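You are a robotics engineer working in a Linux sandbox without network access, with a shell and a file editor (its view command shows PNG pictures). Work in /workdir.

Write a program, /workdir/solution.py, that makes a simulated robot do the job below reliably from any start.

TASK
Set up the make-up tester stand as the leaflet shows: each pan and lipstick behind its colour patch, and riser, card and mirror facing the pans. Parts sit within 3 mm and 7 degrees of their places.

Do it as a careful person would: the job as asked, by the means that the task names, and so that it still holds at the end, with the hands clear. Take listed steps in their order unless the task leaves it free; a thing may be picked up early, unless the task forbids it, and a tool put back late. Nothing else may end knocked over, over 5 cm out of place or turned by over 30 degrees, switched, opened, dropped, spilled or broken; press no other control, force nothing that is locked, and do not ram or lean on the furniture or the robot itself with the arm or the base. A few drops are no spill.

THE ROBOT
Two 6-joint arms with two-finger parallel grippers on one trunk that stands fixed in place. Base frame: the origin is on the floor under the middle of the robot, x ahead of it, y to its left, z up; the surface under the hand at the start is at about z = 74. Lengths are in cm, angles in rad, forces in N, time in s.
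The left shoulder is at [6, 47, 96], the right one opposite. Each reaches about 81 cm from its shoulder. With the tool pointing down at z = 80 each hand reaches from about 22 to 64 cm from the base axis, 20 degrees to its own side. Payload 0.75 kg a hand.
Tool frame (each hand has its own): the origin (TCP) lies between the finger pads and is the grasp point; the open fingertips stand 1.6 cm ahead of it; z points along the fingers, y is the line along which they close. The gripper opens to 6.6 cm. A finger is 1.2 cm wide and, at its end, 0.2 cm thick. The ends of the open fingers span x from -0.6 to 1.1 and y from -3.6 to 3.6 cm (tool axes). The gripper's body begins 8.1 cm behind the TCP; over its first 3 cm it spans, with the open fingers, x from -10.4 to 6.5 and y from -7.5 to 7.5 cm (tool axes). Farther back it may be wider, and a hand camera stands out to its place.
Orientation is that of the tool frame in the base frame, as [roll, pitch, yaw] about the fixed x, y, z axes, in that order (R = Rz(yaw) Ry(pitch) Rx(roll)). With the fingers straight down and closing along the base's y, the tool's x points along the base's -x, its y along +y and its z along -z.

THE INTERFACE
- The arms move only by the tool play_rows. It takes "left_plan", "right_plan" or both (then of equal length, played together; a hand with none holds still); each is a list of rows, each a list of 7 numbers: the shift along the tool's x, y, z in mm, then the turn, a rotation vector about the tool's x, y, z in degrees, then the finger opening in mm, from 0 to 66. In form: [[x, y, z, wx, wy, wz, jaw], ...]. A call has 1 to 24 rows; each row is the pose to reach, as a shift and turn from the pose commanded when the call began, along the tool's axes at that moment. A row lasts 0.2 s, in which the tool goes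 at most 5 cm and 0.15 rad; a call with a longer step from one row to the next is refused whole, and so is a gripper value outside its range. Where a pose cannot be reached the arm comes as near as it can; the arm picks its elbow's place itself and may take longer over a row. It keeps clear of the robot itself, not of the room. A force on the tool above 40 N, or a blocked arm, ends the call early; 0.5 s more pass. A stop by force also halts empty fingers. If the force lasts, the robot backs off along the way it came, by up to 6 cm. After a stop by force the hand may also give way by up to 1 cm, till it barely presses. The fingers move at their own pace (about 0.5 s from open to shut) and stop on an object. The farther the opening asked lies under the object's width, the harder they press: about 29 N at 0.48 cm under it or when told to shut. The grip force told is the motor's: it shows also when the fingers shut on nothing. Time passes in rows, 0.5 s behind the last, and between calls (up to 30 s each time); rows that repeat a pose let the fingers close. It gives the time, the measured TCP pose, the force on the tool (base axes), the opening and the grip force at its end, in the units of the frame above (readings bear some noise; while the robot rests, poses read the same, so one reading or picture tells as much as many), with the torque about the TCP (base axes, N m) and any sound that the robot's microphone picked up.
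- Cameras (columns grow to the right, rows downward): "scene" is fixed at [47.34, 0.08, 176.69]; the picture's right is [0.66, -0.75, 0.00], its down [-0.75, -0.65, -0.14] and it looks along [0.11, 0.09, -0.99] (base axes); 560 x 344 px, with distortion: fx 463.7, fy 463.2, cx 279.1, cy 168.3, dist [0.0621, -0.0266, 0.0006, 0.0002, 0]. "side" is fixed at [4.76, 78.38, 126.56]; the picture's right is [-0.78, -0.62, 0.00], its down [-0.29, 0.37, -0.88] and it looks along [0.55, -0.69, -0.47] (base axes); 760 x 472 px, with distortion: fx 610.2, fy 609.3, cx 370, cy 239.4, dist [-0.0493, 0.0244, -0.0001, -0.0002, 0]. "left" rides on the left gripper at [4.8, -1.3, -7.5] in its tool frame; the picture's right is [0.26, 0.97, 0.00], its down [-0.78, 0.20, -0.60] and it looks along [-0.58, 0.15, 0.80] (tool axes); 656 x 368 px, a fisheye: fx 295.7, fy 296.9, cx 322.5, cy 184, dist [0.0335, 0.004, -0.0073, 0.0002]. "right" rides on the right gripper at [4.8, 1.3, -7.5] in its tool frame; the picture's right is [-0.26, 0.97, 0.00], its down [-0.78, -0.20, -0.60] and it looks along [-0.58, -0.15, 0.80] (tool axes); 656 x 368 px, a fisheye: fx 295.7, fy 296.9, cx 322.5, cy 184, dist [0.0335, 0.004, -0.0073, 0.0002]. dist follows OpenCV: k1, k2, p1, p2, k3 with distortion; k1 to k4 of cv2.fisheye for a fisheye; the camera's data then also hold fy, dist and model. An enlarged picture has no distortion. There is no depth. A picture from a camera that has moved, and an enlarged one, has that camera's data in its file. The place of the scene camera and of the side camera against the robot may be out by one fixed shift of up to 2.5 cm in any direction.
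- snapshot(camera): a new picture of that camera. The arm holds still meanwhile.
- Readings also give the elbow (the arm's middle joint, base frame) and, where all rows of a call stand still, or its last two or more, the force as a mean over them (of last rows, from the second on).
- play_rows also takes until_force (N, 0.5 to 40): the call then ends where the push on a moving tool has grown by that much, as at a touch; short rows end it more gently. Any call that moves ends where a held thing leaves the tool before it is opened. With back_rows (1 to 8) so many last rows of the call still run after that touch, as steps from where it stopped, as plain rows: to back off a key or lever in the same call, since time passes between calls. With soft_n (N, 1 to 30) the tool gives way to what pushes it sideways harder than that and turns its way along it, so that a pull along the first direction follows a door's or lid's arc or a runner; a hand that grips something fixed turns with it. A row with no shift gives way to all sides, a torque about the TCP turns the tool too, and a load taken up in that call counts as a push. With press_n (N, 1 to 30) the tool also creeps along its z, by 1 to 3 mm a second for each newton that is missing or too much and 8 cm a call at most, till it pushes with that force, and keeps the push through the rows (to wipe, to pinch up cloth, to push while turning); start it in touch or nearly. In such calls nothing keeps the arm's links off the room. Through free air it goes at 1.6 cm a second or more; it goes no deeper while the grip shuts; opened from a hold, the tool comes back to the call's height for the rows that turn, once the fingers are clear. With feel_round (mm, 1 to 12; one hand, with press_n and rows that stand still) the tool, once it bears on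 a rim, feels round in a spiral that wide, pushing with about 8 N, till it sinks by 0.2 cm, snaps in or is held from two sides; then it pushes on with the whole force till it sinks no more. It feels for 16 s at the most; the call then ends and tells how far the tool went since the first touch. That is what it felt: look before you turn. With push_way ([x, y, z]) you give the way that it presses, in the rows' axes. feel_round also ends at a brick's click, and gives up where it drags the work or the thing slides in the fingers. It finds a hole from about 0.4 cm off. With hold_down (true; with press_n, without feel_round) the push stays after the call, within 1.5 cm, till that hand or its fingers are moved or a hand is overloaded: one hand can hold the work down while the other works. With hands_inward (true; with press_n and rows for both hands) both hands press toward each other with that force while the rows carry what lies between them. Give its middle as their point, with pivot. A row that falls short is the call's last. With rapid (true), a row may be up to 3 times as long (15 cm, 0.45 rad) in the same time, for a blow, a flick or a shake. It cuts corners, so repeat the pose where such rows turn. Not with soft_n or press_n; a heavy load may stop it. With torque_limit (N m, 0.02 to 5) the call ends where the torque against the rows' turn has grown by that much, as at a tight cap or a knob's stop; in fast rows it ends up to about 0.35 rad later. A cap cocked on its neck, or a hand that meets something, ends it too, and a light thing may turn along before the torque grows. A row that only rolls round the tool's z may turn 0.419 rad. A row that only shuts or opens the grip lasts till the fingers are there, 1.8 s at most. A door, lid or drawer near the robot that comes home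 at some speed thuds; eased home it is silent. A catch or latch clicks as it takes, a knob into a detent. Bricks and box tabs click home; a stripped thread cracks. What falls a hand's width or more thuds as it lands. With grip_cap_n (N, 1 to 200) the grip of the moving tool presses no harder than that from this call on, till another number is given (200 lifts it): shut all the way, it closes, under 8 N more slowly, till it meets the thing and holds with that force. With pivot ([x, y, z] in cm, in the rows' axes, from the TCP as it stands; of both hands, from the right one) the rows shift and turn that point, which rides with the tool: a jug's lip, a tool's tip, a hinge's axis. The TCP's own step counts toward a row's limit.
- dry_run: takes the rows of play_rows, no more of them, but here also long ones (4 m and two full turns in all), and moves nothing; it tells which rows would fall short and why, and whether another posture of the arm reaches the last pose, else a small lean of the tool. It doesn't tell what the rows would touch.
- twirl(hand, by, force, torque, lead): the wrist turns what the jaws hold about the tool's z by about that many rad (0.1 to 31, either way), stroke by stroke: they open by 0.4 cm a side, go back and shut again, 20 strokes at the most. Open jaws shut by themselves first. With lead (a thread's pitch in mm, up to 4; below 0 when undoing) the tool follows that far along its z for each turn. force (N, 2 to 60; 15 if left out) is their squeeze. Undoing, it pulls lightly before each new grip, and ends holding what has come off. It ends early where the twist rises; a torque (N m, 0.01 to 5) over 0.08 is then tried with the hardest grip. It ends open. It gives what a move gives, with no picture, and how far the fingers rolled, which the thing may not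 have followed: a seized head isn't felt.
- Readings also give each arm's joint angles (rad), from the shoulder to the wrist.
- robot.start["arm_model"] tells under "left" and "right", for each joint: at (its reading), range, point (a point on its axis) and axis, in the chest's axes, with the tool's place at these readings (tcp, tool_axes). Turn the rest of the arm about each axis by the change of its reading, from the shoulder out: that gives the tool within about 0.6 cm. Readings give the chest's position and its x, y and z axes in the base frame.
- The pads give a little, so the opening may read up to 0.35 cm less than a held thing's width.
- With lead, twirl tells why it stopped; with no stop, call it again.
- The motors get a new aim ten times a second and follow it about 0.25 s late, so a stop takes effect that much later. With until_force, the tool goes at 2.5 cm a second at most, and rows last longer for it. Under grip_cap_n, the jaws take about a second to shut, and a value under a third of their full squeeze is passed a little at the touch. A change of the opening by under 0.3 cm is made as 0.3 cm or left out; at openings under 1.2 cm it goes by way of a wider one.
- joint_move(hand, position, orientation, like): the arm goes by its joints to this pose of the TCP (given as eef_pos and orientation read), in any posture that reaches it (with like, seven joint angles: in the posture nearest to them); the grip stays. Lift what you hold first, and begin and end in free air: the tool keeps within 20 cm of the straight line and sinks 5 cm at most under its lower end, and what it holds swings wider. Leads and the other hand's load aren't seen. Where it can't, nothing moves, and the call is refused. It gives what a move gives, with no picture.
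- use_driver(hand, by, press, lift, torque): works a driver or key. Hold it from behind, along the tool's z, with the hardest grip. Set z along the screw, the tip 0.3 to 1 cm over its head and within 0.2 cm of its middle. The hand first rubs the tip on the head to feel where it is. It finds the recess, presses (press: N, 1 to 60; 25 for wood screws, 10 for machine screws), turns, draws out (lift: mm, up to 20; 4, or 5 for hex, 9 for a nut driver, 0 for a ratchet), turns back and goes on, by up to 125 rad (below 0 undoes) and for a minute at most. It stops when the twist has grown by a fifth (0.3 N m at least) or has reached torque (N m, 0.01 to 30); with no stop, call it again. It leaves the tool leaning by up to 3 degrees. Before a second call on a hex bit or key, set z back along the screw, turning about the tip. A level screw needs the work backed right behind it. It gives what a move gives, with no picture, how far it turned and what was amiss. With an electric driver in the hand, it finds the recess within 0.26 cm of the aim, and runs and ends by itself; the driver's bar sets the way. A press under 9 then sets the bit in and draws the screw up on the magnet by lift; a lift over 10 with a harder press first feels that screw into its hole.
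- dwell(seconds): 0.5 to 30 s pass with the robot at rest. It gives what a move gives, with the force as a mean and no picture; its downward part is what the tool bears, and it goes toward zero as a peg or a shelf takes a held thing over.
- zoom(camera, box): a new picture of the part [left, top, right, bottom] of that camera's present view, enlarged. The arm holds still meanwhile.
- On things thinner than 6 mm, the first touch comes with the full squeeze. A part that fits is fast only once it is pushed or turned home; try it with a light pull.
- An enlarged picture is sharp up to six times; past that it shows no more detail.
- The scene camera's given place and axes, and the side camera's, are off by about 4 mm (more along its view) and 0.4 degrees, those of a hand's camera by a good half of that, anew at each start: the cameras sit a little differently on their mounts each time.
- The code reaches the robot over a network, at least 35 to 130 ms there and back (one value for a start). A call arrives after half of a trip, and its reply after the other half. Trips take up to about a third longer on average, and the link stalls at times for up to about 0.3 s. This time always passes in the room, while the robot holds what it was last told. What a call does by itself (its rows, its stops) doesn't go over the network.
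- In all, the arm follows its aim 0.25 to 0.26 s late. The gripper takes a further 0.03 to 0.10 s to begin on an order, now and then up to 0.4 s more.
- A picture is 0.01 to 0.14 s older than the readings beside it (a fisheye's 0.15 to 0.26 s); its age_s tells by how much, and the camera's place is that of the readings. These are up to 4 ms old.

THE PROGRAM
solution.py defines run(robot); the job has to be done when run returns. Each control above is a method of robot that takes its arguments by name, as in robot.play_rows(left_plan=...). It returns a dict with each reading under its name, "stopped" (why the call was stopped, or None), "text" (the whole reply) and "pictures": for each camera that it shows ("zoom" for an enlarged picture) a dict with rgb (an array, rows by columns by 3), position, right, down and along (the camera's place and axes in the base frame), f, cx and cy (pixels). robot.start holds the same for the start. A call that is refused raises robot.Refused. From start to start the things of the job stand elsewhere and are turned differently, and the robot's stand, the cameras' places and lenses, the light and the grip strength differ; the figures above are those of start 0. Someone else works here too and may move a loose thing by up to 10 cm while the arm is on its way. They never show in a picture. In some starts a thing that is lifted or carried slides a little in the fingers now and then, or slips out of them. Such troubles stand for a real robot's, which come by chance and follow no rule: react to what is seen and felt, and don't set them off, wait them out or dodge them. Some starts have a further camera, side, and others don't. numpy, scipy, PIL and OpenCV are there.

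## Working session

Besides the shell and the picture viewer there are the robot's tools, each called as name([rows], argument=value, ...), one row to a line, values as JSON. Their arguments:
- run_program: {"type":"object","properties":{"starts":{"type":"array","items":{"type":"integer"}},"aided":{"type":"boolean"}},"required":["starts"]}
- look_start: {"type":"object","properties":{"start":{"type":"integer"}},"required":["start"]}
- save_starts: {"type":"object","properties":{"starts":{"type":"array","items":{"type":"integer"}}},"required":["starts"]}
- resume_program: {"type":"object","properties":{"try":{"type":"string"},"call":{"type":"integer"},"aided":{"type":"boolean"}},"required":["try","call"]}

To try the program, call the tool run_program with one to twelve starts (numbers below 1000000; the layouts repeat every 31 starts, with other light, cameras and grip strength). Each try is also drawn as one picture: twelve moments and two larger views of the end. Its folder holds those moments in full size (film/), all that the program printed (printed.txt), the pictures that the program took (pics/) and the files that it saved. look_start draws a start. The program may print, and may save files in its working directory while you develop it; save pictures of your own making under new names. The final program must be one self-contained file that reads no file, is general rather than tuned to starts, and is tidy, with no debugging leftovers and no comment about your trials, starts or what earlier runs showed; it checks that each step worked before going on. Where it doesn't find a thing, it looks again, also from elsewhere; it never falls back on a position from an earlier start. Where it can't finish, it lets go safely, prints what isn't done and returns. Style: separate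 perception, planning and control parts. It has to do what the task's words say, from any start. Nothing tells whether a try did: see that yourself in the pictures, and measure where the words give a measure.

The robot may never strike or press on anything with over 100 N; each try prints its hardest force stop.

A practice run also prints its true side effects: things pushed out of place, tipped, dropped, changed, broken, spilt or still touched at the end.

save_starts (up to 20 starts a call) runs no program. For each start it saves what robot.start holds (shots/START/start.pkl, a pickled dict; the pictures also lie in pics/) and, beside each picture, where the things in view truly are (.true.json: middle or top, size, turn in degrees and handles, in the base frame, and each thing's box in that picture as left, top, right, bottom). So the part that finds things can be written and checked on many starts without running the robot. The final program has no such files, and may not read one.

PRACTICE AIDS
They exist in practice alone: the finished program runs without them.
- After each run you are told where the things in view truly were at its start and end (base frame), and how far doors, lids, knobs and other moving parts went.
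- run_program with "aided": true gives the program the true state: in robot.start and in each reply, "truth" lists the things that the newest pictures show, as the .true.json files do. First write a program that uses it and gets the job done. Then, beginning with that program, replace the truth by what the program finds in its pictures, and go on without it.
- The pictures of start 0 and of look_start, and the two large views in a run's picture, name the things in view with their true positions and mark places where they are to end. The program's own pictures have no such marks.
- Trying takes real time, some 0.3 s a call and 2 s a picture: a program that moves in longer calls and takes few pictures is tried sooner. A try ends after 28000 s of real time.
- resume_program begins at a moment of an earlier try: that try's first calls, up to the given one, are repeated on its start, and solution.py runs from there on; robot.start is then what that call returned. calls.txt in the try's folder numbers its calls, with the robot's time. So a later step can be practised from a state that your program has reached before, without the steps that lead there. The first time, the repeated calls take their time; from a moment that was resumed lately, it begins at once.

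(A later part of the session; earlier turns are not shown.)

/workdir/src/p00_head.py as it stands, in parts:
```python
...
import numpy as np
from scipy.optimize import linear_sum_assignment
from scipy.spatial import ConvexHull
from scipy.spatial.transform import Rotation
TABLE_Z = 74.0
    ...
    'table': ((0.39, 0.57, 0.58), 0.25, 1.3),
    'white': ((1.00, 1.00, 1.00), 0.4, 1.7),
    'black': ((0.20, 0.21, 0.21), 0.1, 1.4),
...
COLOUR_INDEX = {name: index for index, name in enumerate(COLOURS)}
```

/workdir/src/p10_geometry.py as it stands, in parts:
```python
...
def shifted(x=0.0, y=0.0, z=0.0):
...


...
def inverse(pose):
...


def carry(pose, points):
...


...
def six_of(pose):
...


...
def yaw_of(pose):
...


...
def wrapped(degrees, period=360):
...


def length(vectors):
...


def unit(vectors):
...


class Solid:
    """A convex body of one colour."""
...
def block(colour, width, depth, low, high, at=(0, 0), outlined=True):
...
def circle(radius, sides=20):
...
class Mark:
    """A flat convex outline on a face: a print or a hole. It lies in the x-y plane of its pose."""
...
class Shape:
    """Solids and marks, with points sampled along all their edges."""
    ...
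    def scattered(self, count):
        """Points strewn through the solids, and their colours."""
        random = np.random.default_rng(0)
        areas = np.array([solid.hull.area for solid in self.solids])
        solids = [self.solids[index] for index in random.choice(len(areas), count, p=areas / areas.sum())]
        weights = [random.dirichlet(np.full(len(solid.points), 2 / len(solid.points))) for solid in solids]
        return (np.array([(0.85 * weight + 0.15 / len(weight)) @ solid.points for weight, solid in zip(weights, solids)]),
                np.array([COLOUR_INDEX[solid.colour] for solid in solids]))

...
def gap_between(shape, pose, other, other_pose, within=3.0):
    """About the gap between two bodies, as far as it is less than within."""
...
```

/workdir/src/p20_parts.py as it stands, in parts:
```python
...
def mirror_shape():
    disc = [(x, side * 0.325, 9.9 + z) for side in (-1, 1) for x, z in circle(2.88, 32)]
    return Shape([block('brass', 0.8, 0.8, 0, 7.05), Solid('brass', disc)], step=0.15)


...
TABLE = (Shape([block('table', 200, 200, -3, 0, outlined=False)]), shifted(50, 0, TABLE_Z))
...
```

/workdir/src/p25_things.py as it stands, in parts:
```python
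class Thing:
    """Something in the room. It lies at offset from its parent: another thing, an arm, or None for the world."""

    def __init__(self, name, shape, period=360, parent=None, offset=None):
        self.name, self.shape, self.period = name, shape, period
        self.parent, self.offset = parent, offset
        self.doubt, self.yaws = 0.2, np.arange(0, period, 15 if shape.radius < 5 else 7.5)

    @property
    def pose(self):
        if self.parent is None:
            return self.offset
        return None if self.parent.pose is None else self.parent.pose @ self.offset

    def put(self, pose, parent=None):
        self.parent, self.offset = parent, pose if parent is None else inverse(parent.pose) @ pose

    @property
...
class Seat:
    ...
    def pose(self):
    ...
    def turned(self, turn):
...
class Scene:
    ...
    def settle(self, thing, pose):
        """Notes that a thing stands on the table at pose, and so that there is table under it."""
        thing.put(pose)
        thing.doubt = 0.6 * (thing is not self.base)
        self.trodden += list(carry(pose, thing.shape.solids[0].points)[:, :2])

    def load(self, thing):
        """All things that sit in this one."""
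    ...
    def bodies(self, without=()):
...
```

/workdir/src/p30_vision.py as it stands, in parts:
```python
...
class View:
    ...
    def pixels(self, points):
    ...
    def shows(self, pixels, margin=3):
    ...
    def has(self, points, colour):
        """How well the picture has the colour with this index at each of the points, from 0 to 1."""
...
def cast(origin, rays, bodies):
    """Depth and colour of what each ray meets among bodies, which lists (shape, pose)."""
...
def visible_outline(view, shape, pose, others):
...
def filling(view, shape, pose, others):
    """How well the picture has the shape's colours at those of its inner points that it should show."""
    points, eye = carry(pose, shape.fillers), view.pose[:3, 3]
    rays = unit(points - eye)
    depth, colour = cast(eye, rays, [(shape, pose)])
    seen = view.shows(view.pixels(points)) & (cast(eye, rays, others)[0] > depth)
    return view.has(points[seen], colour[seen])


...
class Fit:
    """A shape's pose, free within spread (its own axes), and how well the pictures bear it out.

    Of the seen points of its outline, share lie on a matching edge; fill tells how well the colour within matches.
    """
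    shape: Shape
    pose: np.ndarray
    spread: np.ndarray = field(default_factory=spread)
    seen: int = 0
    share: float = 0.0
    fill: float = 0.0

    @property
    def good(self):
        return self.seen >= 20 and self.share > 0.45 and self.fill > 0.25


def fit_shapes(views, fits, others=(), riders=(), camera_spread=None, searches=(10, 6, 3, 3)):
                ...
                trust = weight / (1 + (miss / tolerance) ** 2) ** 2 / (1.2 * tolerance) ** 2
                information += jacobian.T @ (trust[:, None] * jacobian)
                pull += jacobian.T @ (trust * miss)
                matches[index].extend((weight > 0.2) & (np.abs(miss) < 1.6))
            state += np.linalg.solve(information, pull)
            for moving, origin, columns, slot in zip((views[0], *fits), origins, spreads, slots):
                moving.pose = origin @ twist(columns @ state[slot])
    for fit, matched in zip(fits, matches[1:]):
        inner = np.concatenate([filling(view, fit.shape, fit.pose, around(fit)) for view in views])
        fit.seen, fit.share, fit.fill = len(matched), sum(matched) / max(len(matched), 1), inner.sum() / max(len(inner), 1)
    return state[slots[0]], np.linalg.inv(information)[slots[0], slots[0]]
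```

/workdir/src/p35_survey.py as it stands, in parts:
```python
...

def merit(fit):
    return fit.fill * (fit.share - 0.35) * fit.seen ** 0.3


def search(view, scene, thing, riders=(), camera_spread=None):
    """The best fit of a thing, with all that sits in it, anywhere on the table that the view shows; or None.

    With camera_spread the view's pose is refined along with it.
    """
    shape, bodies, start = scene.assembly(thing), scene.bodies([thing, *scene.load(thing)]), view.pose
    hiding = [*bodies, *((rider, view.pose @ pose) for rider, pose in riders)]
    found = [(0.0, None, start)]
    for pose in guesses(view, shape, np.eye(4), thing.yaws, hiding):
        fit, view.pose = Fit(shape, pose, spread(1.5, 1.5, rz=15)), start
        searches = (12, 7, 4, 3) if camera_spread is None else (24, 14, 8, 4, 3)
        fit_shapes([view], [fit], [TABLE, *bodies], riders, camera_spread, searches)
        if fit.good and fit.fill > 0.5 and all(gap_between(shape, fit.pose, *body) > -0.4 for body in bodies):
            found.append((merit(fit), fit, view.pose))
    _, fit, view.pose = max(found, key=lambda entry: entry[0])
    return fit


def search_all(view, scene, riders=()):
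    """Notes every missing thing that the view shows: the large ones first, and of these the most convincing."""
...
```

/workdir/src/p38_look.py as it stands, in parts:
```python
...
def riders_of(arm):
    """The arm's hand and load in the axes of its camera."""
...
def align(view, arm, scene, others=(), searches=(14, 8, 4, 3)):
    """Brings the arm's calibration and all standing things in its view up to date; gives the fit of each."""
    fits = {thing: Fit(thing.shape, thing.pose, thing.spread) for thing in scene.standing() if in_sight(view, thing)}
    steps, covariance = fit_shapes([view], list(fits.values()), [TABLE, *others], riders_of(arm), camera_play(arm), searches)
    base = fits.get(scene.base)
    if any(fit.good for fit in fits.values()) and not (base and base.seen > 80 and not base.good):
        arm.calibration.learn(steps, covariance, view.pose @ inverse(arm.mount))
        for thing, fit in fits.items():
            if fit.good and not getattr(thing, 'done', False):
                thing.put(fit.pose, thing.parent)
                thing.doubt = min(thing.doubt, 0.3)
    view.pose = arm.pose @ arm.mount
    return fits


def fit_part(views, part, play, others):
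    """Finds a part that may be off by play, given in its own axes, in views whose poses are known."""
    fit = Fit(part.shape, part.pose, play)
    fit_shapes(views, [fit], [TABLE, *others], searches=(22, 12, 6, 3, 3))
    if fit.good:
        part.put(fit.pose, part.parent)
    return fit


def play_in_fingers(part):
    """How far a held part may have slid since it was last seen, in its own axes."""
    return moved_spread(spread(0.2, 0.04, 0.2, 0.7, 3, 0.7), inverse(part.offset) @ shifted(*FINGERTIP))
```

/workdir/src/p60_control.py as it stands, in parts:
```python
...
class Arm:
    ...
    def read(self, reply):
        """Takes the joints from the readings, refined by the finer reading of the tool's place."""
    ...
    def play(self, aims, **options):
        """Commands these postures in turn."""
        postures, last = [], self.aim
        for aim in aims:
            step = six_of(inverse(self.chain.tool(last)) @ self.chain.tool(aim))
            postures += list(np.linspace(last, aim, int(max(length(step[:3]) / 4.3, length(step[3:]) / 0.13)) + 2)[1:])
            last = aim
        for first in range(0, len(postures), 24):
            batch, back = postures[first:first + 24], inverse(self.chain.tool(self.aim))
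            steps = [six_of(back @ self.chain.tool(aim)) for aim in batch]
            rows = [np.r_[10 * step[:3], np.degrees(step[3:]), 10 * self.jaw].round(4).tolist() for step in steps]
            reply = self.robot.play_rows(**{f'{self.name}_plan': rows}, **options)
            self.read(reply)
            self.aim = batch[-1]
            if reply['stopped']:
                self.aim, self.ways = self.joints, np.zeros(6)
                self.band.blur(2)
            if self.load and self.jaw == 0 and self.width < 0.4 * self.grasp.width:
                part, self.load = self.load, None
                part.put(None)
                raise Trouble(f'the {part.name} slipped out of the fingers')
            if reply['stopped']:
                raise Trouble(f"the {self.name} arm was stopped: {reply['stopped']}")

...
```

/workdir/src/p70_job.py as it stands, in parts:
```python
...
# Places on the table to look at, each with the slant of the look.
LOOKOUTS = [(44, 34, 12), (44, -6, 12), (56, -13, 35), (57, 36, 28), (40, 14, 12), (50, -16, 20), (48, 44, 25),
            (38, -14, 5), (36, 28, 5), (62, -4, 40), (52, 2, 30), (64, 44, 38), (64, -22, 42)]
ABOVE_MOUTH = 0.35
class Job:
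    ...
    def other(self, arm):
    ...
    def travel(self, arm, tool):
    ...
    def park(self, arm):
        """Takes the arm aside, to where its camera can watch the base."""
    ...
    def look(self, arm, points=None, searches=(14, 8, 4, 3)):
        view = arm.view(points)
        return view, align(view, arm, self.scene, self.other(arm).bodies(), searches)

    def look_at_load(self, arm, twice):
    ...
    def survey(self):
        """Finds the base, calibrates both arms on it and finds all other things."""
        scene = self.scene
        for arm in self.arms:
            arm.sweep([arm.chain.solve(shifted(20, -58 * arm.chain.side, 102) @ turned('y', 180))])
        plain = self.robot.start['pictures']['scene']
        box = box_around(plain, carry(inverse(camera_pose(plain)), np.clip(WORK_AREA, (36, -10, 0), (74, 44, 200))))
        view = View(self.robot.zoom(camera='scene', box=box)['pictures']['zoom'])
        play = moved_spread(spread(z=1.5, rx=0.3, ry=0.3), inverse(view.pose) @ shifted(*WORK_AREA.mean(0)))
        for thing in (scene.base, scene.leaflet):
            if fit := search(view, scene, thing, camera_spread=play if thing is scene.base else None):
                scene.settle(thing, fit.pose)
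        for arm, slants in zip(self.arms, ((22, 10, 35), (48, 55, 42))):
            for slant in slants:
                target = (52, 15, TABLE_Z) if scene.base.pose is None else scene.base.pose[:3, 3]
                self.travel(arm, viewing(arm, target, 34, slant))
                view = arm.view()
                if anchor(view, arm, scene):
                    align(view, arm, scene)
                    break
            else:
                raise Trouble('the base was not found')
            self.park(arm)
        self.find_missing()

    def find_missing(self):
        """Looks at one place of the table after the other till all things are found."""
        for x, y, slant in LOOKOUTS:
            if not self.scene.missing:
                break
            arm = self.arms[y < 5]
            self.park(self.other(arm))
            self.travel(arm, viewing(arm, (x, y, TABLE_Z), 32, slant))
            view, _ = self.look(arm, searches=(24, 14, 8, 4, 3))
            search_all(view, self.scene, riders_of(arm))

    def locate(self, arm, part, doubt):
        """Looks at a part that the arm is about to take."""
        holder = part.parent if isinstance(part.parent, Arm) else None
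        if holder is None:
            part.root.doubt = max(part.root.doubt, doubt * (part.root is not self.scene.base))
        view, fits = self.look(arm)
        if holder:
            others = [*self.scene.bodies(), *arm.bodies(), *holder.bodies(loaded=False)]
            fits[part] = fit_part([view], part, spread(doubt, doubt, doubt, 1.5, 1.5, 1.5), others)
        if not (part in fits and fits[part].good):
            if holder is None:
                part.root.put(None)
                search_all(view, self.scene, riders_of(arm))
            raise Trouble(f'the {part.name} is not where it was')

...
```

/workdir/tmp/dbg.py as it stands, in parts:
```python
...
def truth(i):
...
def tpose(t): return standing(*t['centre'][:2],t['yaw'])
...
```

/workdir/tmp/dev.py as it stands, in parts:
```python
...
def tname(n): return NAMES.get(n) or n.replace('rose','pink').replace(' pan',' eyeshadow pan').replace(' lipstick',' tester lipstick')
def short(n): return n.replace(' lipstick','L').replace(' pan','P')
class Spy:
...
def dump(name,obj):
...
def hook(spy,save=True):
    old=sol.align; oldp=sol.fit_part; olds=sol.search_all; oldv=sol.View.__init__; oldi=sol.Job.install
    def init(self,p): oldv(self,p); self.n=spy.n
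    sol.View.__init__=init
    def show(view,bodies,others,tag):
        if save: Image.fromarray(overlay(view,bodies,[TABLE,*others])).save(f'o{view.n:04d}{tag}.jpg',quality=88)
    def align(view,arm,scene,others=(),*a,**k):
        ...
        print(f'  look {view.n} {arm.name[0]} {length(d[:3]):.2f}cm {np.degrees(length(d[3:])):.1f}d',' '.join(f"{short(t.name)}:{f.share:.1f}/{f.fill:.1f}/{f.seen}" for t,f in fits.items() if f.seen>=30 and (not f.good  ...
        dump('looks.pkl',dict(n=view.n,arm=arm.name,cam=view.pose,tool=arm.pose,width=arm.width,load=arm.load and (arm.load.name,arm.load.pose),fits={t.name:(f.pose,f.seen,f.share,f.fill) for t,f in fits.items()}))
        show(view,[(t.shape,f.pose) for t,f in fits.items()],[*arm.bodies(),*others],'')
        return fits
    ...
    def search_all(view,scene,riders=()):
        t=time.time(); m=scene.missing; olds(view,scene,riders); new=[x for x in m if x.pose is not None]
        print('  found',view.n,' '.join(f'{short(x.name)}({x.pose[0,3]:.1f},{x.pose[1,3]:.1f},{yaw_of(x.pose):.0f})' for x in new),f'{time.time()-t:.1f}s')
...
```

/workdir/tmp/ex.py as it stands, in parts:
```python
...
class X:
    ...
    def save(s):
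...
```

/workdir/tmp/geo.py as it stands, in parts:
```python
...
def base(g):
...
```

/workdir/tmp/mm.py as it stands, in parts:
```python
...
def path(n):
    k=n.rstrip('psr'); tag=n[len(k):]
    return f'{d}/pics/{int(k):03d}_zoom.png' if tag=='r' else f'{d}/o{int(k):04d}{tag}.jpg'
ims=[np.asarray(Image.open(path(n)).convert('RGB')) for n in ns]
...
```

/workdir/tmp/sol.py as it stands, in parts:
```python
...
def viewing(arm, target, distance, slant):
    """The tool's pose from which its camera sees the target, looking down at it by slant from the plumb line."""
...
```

View /workdir/tmp/m.png

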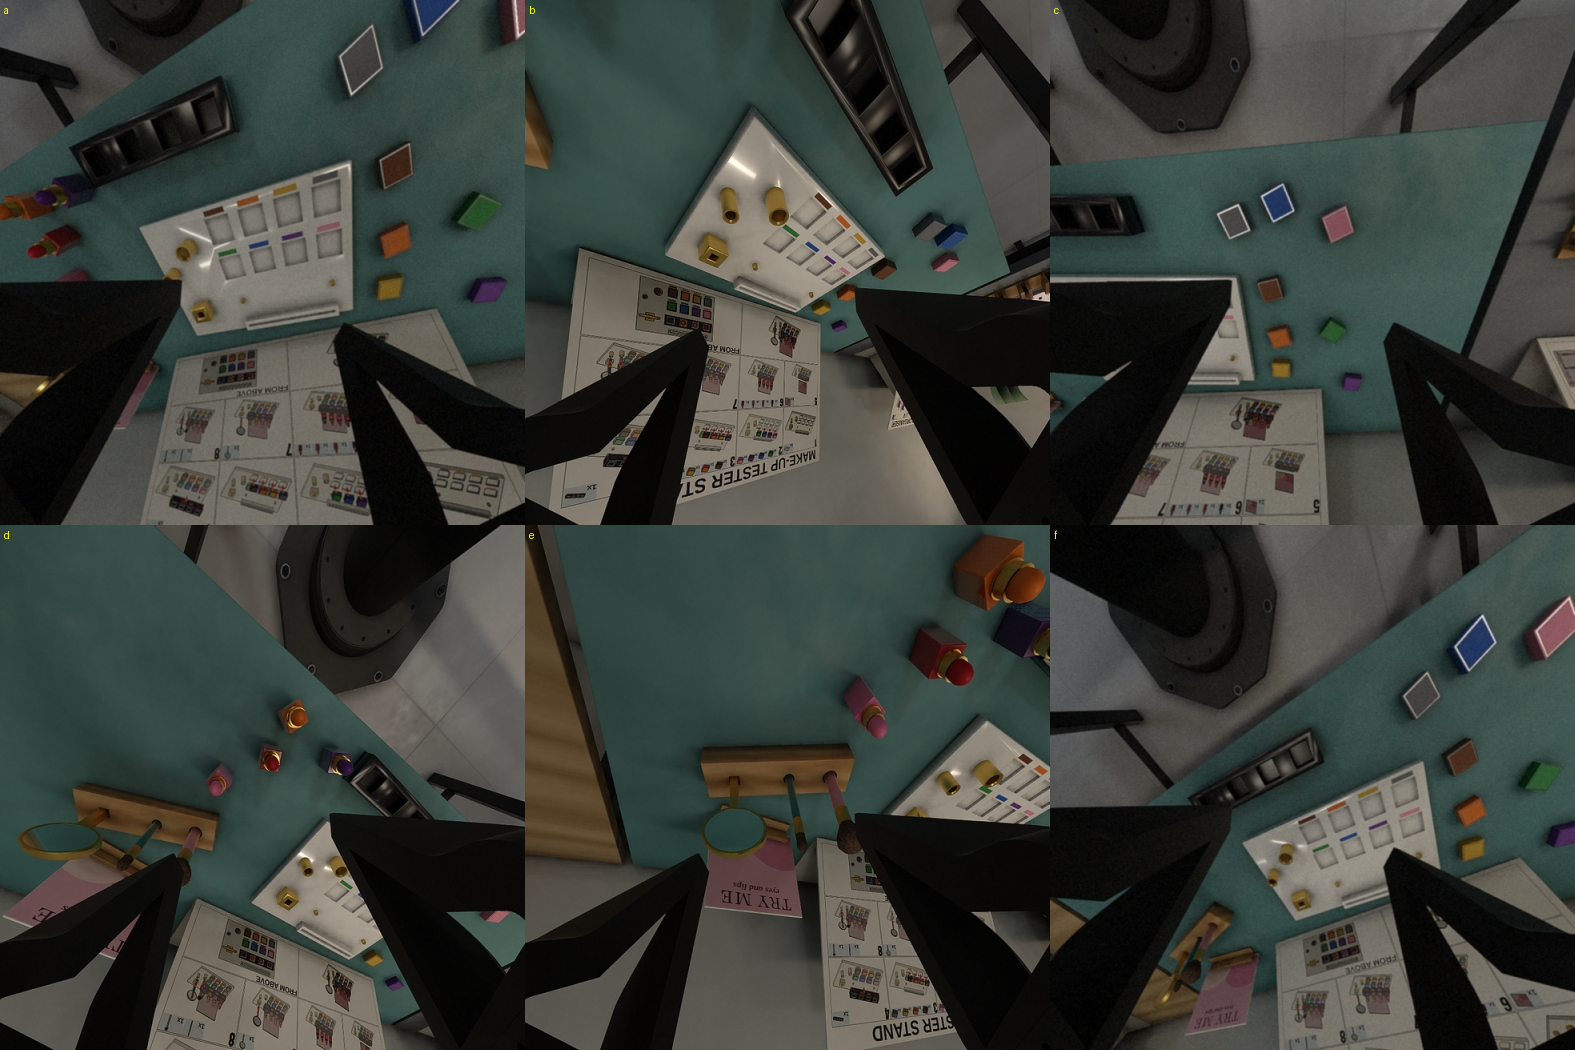

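```bash
cd /workdir; python3 - <<'E'
import re
def sub(f,a,b,n=1):
    s=open(f).read(); assert s.count(a)>=1,(f,a); open(f,'w').write(s.replace(a,b) if n==0 else s.replace(a,b,n))
sub('src/p00_head.py',"from scipy.optimize import linear_sum_assignment\n","")
sub('src/p00_head.py',"    'white':","    'glass': ((0.39, 0.57, 0.58), 0.2, 1.3),\n    'white':")
sub('src/p10_geometry.py',"areas = np.array([solid.hull.area for solid in self.solids])","areas = np.array([solid.hull.area * (solid.outlined + 1e-6) for solid in self.solids])")
sub('src/p20_parts.py',"""    return Shape([block('brass', 0.8, 0.8, 0, 7.05), Solid('brass', disc)], step=0.15)""",
"""    marks = [Mark(colour, 'brass', circle(2.6, 32), turned('z', yaw) @ shifted(0, -0.33, 9.9) @ turned('x', 90))
             for colour, yaw in (('glass', 0), ('card', 180))]
    return Shape([block('brass', 0.8, 0.8, 0, 7.05), Solid('brass', disc)], marks, step=0.15)""")
sub('src/p30_vision.py','''    """How well the picture has the shape's colours at those of its inner points that it should show."""
    points, eye = carry(pose, shape.fillers), view.pose[:3, 3]
    rays = unit(points - eye)
    depth, colour = cast(eye, rays, [(shape, pose)])
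    seen = view.shows(view.pixels(points)) & (cast(eye, rays, others)[0] > depth)
    return view.has(points[seen], colour[seen])
''','''    """The share of a shape that the view should show, and how well the picture has its colours there."""
    points, eye = carry(pose, shape.fillers), view.pose[:3, 3]
    rays = unit(points - eye)
    depth, colour = cast(eye, rays, [(shape, pose)])
    seen = view.shows(view.pixels(points)) & (cast(eye, rays, others)[0] > depth)
    plain = seen & (colour != COLOUR_INDEX['glass'])
    return seen.mean(), view.has(points[plain], colour[plain]).sum() / max(plain.sum(), 1)


def print_match(view, shape, pose, others):
    """How much more the shape's marks look like print than like their ground, from -1 to 1; 0 if none shows."""
    eye, votes = view.pose[:3, 3], []
    for mark in shape.marks:
        points = carry(pose, 0.5 * mark.points + 0.5 * mark.points.mean(0))
        rays = unit(points - eye)
        seen = (rays @ pose[:3, :3] @ mark.normal < -0.25) & (cast(eye, rays, others)[0] > length(points - eye))
        votes += list(seen * (view.has(points, COLOUR_INDEX[mark.colour]) - view.has(points, COLOUR_INDEX[mark.ground])))
    return np.mean(votes)
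''')
sub('src/p30_vision.py','''    Of the seen points of its outline, share lie on a matching edge; fill tells how well the colour within matches.
''','''    Of the seen points of its outline, share lie on a matching edge. Of its body, shown should be in
    the pictures; fill tells how well the colour matches there.
''')
sub('src/p30_vision.py','''    fill: float = 0.0

''','''    shown: float = 0.0
    fill: float = 0.0

    @property
    def gone(self):
        return self.seen >= 40 and self.shown > 0.4 and self.share < 0.3 and self.share + self.fill < 0.5

''')
sub('src/p30_vision.py','''        inner = np.concatenate([filling(view, fit.shape, fit.pose, around(fit)) for view in views])
        fit.seen, fit.share, fit.fill = len(matched), sum(matched) / max(len(matched), 1), inner.sum() / max(len(inner), 1)
''','''        shown, fill = np.transpose([filling(view, fit.shape, fit.pose, around(fit)) for view in views])
        fit.seen, fit.share = len(matched), sum(matched) / max(len(matched), 1)
        fit.shown, fit.fill = shown.max(), np.average(fill, weights=shown + 1e-6)
''')
sub('src/p35_survey.py','''def merit(fit):''','''def stands_free(view, fit, others):
    """Whether the picture shows the bare table round the foot of a fitted shape."""
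    outline = visible_outline(view, fit.shape, fit.pose, others)
    points = carry(fit.pose, outline.points + 0.6 * outline.outward)
    low = (points[:, 2] < TABLE_Z + 3.2) & (outline.outer == COLOUR_INDEX['table'])
    return view.has(points[low], COLOUR_INDEX['table']).sum() > 0.6 * low.sum()


def merit(fit):''')
sub('src/p35_survey.py','''        if fit.good and fit.fill > 0.5 and all(gap_between(shape, fit.pose, *body) > -0.4 for body in bodies):''',
'''        if fit.good and fit.fill > 0.5 and fit.shown > 0.55 and stands_free(view, fit, [TABLE, *hiding]) \\
                and all(gap_between(shape, fit.pose, *body) > -0.4 for body in bodies):''')
sub('src/p25_things.py','''        self.doubt, self.yaws = 0.2, np.arange(0, period, 15 if shape.radius < 5 else 7.5)
''','''        self.doubt, self.yaws = 0.2, np.arange(0, period, 15 if shape.radius < 5 else 7.5)
        self.front_evidence, self.lost_at = 0.0, None
''')
sub('src/p25_things.py','''    @property
    def root(self):''','''    def lose(self):
        self.lost_at, self.parent, self.offset = self.pose[:3, 3], None, None

    @property
    def root(self):''')
sub('src/p25_things.py','''        thing.doubt = 0.6 * (thing is not self.base)
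''','''        thing.doubt = 0.6 * (thing is not self.base)
        for one in (thing, *self.load(thing)):
            one.front_evidence = 0.0
''')
sub('src/p38_look.py','''                thing.doubt = min(thing.doubt, 0.3)
    view.pose = arm.pose @ arm.mount
    return fits
''','''                thing.doubt = min(thing.doubt, 0.3)
    view.pose = arm.pose @ arm.mount
    for thing, fit in fits.items():
        if thing.parent is None and fit.gone:
            thing.lose()
    return fits


def check_fronts(view, scene, things, others):
    """Gathers evidence on which way the things face that look alike from both sides but for their print."""
    for thing in things:
        if thing.shape.marks and thing is not scene.base and thing.pose is not None and not getattr(thing, 'done', False):
            around = [*scene.bodies([thing]), *others]
            thing.front_evidence += (print_match(view, thing.shape, thing.pose, around)
                                     - print_match(view, thing.shape, thing.pose @ turned('z', 180), around))
            if thing.front_evidence < 0:
                thing.offset, thing.front_evidence = thing.offset @ turned('z', 180), -thing.front_evidence
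''')
sub('src/p60_control.py',"part.put(None)","part.lose()")
sub('src/p70_job.py','''LOOKOUTS = [(44, 34, 12), (44, -6, 12), (56, -13, 35), (57, 36, 28), (40, 14, 12), (50, -16, 20), (48, 44, 25),
            (38, -14, 5), (36, 28, 5), (62, -4, 40), (52, 2, 30), (64, 44, 38), (64, -22, 42)]''',
'''LOOKOUTS = [(51, 36, 35), (48, -8, 36), (58, -14, 40), (40, 14, 40), (42, 36, 35), (40, -6, 35), (60, 38, 35),
            (62, -4, 30), (50, -18, 20), (48, 44, 20), (52, 2, 20), (36, 28, 20), (64, -22, 25)]''')
sub('src/p70_job.py','''        view = arm.view(points)
        return view, align(view, arm, self.scene, self.other(arm).bodies(), searches)
''','''        return self.take_in(arm.view(points), arm, searches)

    def take_in(self, view, arm, searches):
        scene, others = self.scene, self.other(arm).bodies()
        fits = align(view, arm, scene, others, searches)
        missing = scene.missing
        search_all(view, scene, riders_of(arm))
        found = [one for thing in missing for one in (thing, *scene.load(thing))]
        check_fronts(view, scene, [*found, *(thing for thing, fit in fits.items() if fit.good)], [*others, *arm.bodies()])
        return view, fits
''')
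sub('src/p70_job.py',"                    align(view, arm, scene)\n","                    self.take_in(view, arm, (14, 8, 4, 3))\n")
sub('src/p70_job.py','''        for x, y, slant in LOOKOUTS:
            if not self.scene.missing:
                break
            arm = self.arms[y < 5]
            self.park(self.other(arm))
            self.travel(arm, viewing(arm, (x, y, TABLE_Z), 32, slant))
            view, _ = self.look(arm, searches=(24, 14, 8, 4, 3))
            search_all(view, self.scene, riders_of(arm))
''','''        near = [(*thing.lost_at[:2], slant) for slant in (35, 20) for thing in self.scene.missing if thing.lost_at is not None]
        for x, y, slant in near + LOOKOUTS:
            if not self.scene.missing:
                break
            arm = self.arms[int(y < 5)]
            self.park(self.other(arm))
            self.travel(arm, viewing(arm, (x, y, TABLE_Z), 36, slant))
            self.look(arm, searches=(24, 14, 8, 4, 3))
''')
sub('src/p70_job.py','''            if holder is None:
                part.root.put(None)
                search_all(view, self.scene, riders_of(arm))
''','''            if holder is None and part.pose is not None and part.root.lost_at is None:
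                part.root.lose()
''')
# dev hook: keep raw pictures for offline work
sub('tmp/dev.py',"    def init(self,p): oldv(self,p); self.n=spy.n\n","""    def init(self,p):
        oldv(self,p); self.n=spy.n
        Image.fromarray(p['rgb']).save(f'r{spy.n:04d}.png'); dump('cams.pkl',(spy.n,{k:v for k,v in p.items() if k!='rgb'}))
""")
sub('tmp/dev.py',"        t=time.time(); m=scene.missing; olds","        if not scene.missing: return\n        t=time.time(); m=scene.missing; olds")
sub('tmp/dev.py',"dict(n=view.n,arm=arm.name,","dict(n=view.n,riders=[p for s,p in arm.bodies()],arm=arm.name,")
sub('tmp/mm.py',"f'{d}/pics/{int(k):03d}_zoom.png'","f'{d}/r{int(k):04d}.png'")
E
python3 build.py; cat > solution.py <<'E'
import sys; sys.path.insert(0,'/workdir/tmp')
from dev import *
def run(robot):
    robot=Spy(robot); hook(robot); job=Job(robot); job.survey()
    pickle.dump(job,open('survey.pkl','wb')); print('missing',[t.name for t in job.scene.missing],[(t.name,round(t.front_evidence,2)) for t in job.scene.things if t.shape.marks])
E
cat > tmp/cs.py <<'E'
# compare survey.pkl with the truth: python3 tmp/cs.py RUN
from dev import *
for d in sorted(glob.glob('/workdir/runs/%03d_*'%int(sys.argv[1]))):
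    i=int(d.split('start')[1]); T=truth(i)
    try: job=pickle.load(open(d+'/survey.pkl','rb'))
    except Exception as e: print(i,'no survey',e); continue
    S=job.scene; off=tpose(T['white tester base'])@inverse(S.base.pose); out=[]
    for t in S.things:
        if t.pose is None: out.append(f'{short(t.name)}:MISSING'); continue
        p=off@t.pose
        if tname(t.name) in T:
            q=tpose(T[tname(t.name)]); e=length((p-q)[:2,3]); y=wrapped(yaw_of(p)-yaw_of(q),t.period)
            if e>0.5 or (abs(y)>8 and t.period>20): out.append(f'{short(t.name)}:{e:.1f}cm/{y:.0f}')
        elif t.name in('foot','mirror'): out.append(f'[{t.name} {p[0,3]:.1f},{p[1,3]:.1f},{yaw_of(p):.0f}]')
    print(i,'calls',job.robot.n,'off',six_of(inverse(tpose(T['white tester base']))@S.base.pose)[[0,1,5]],' '.join(out))
E
```

```text
(no output)
```

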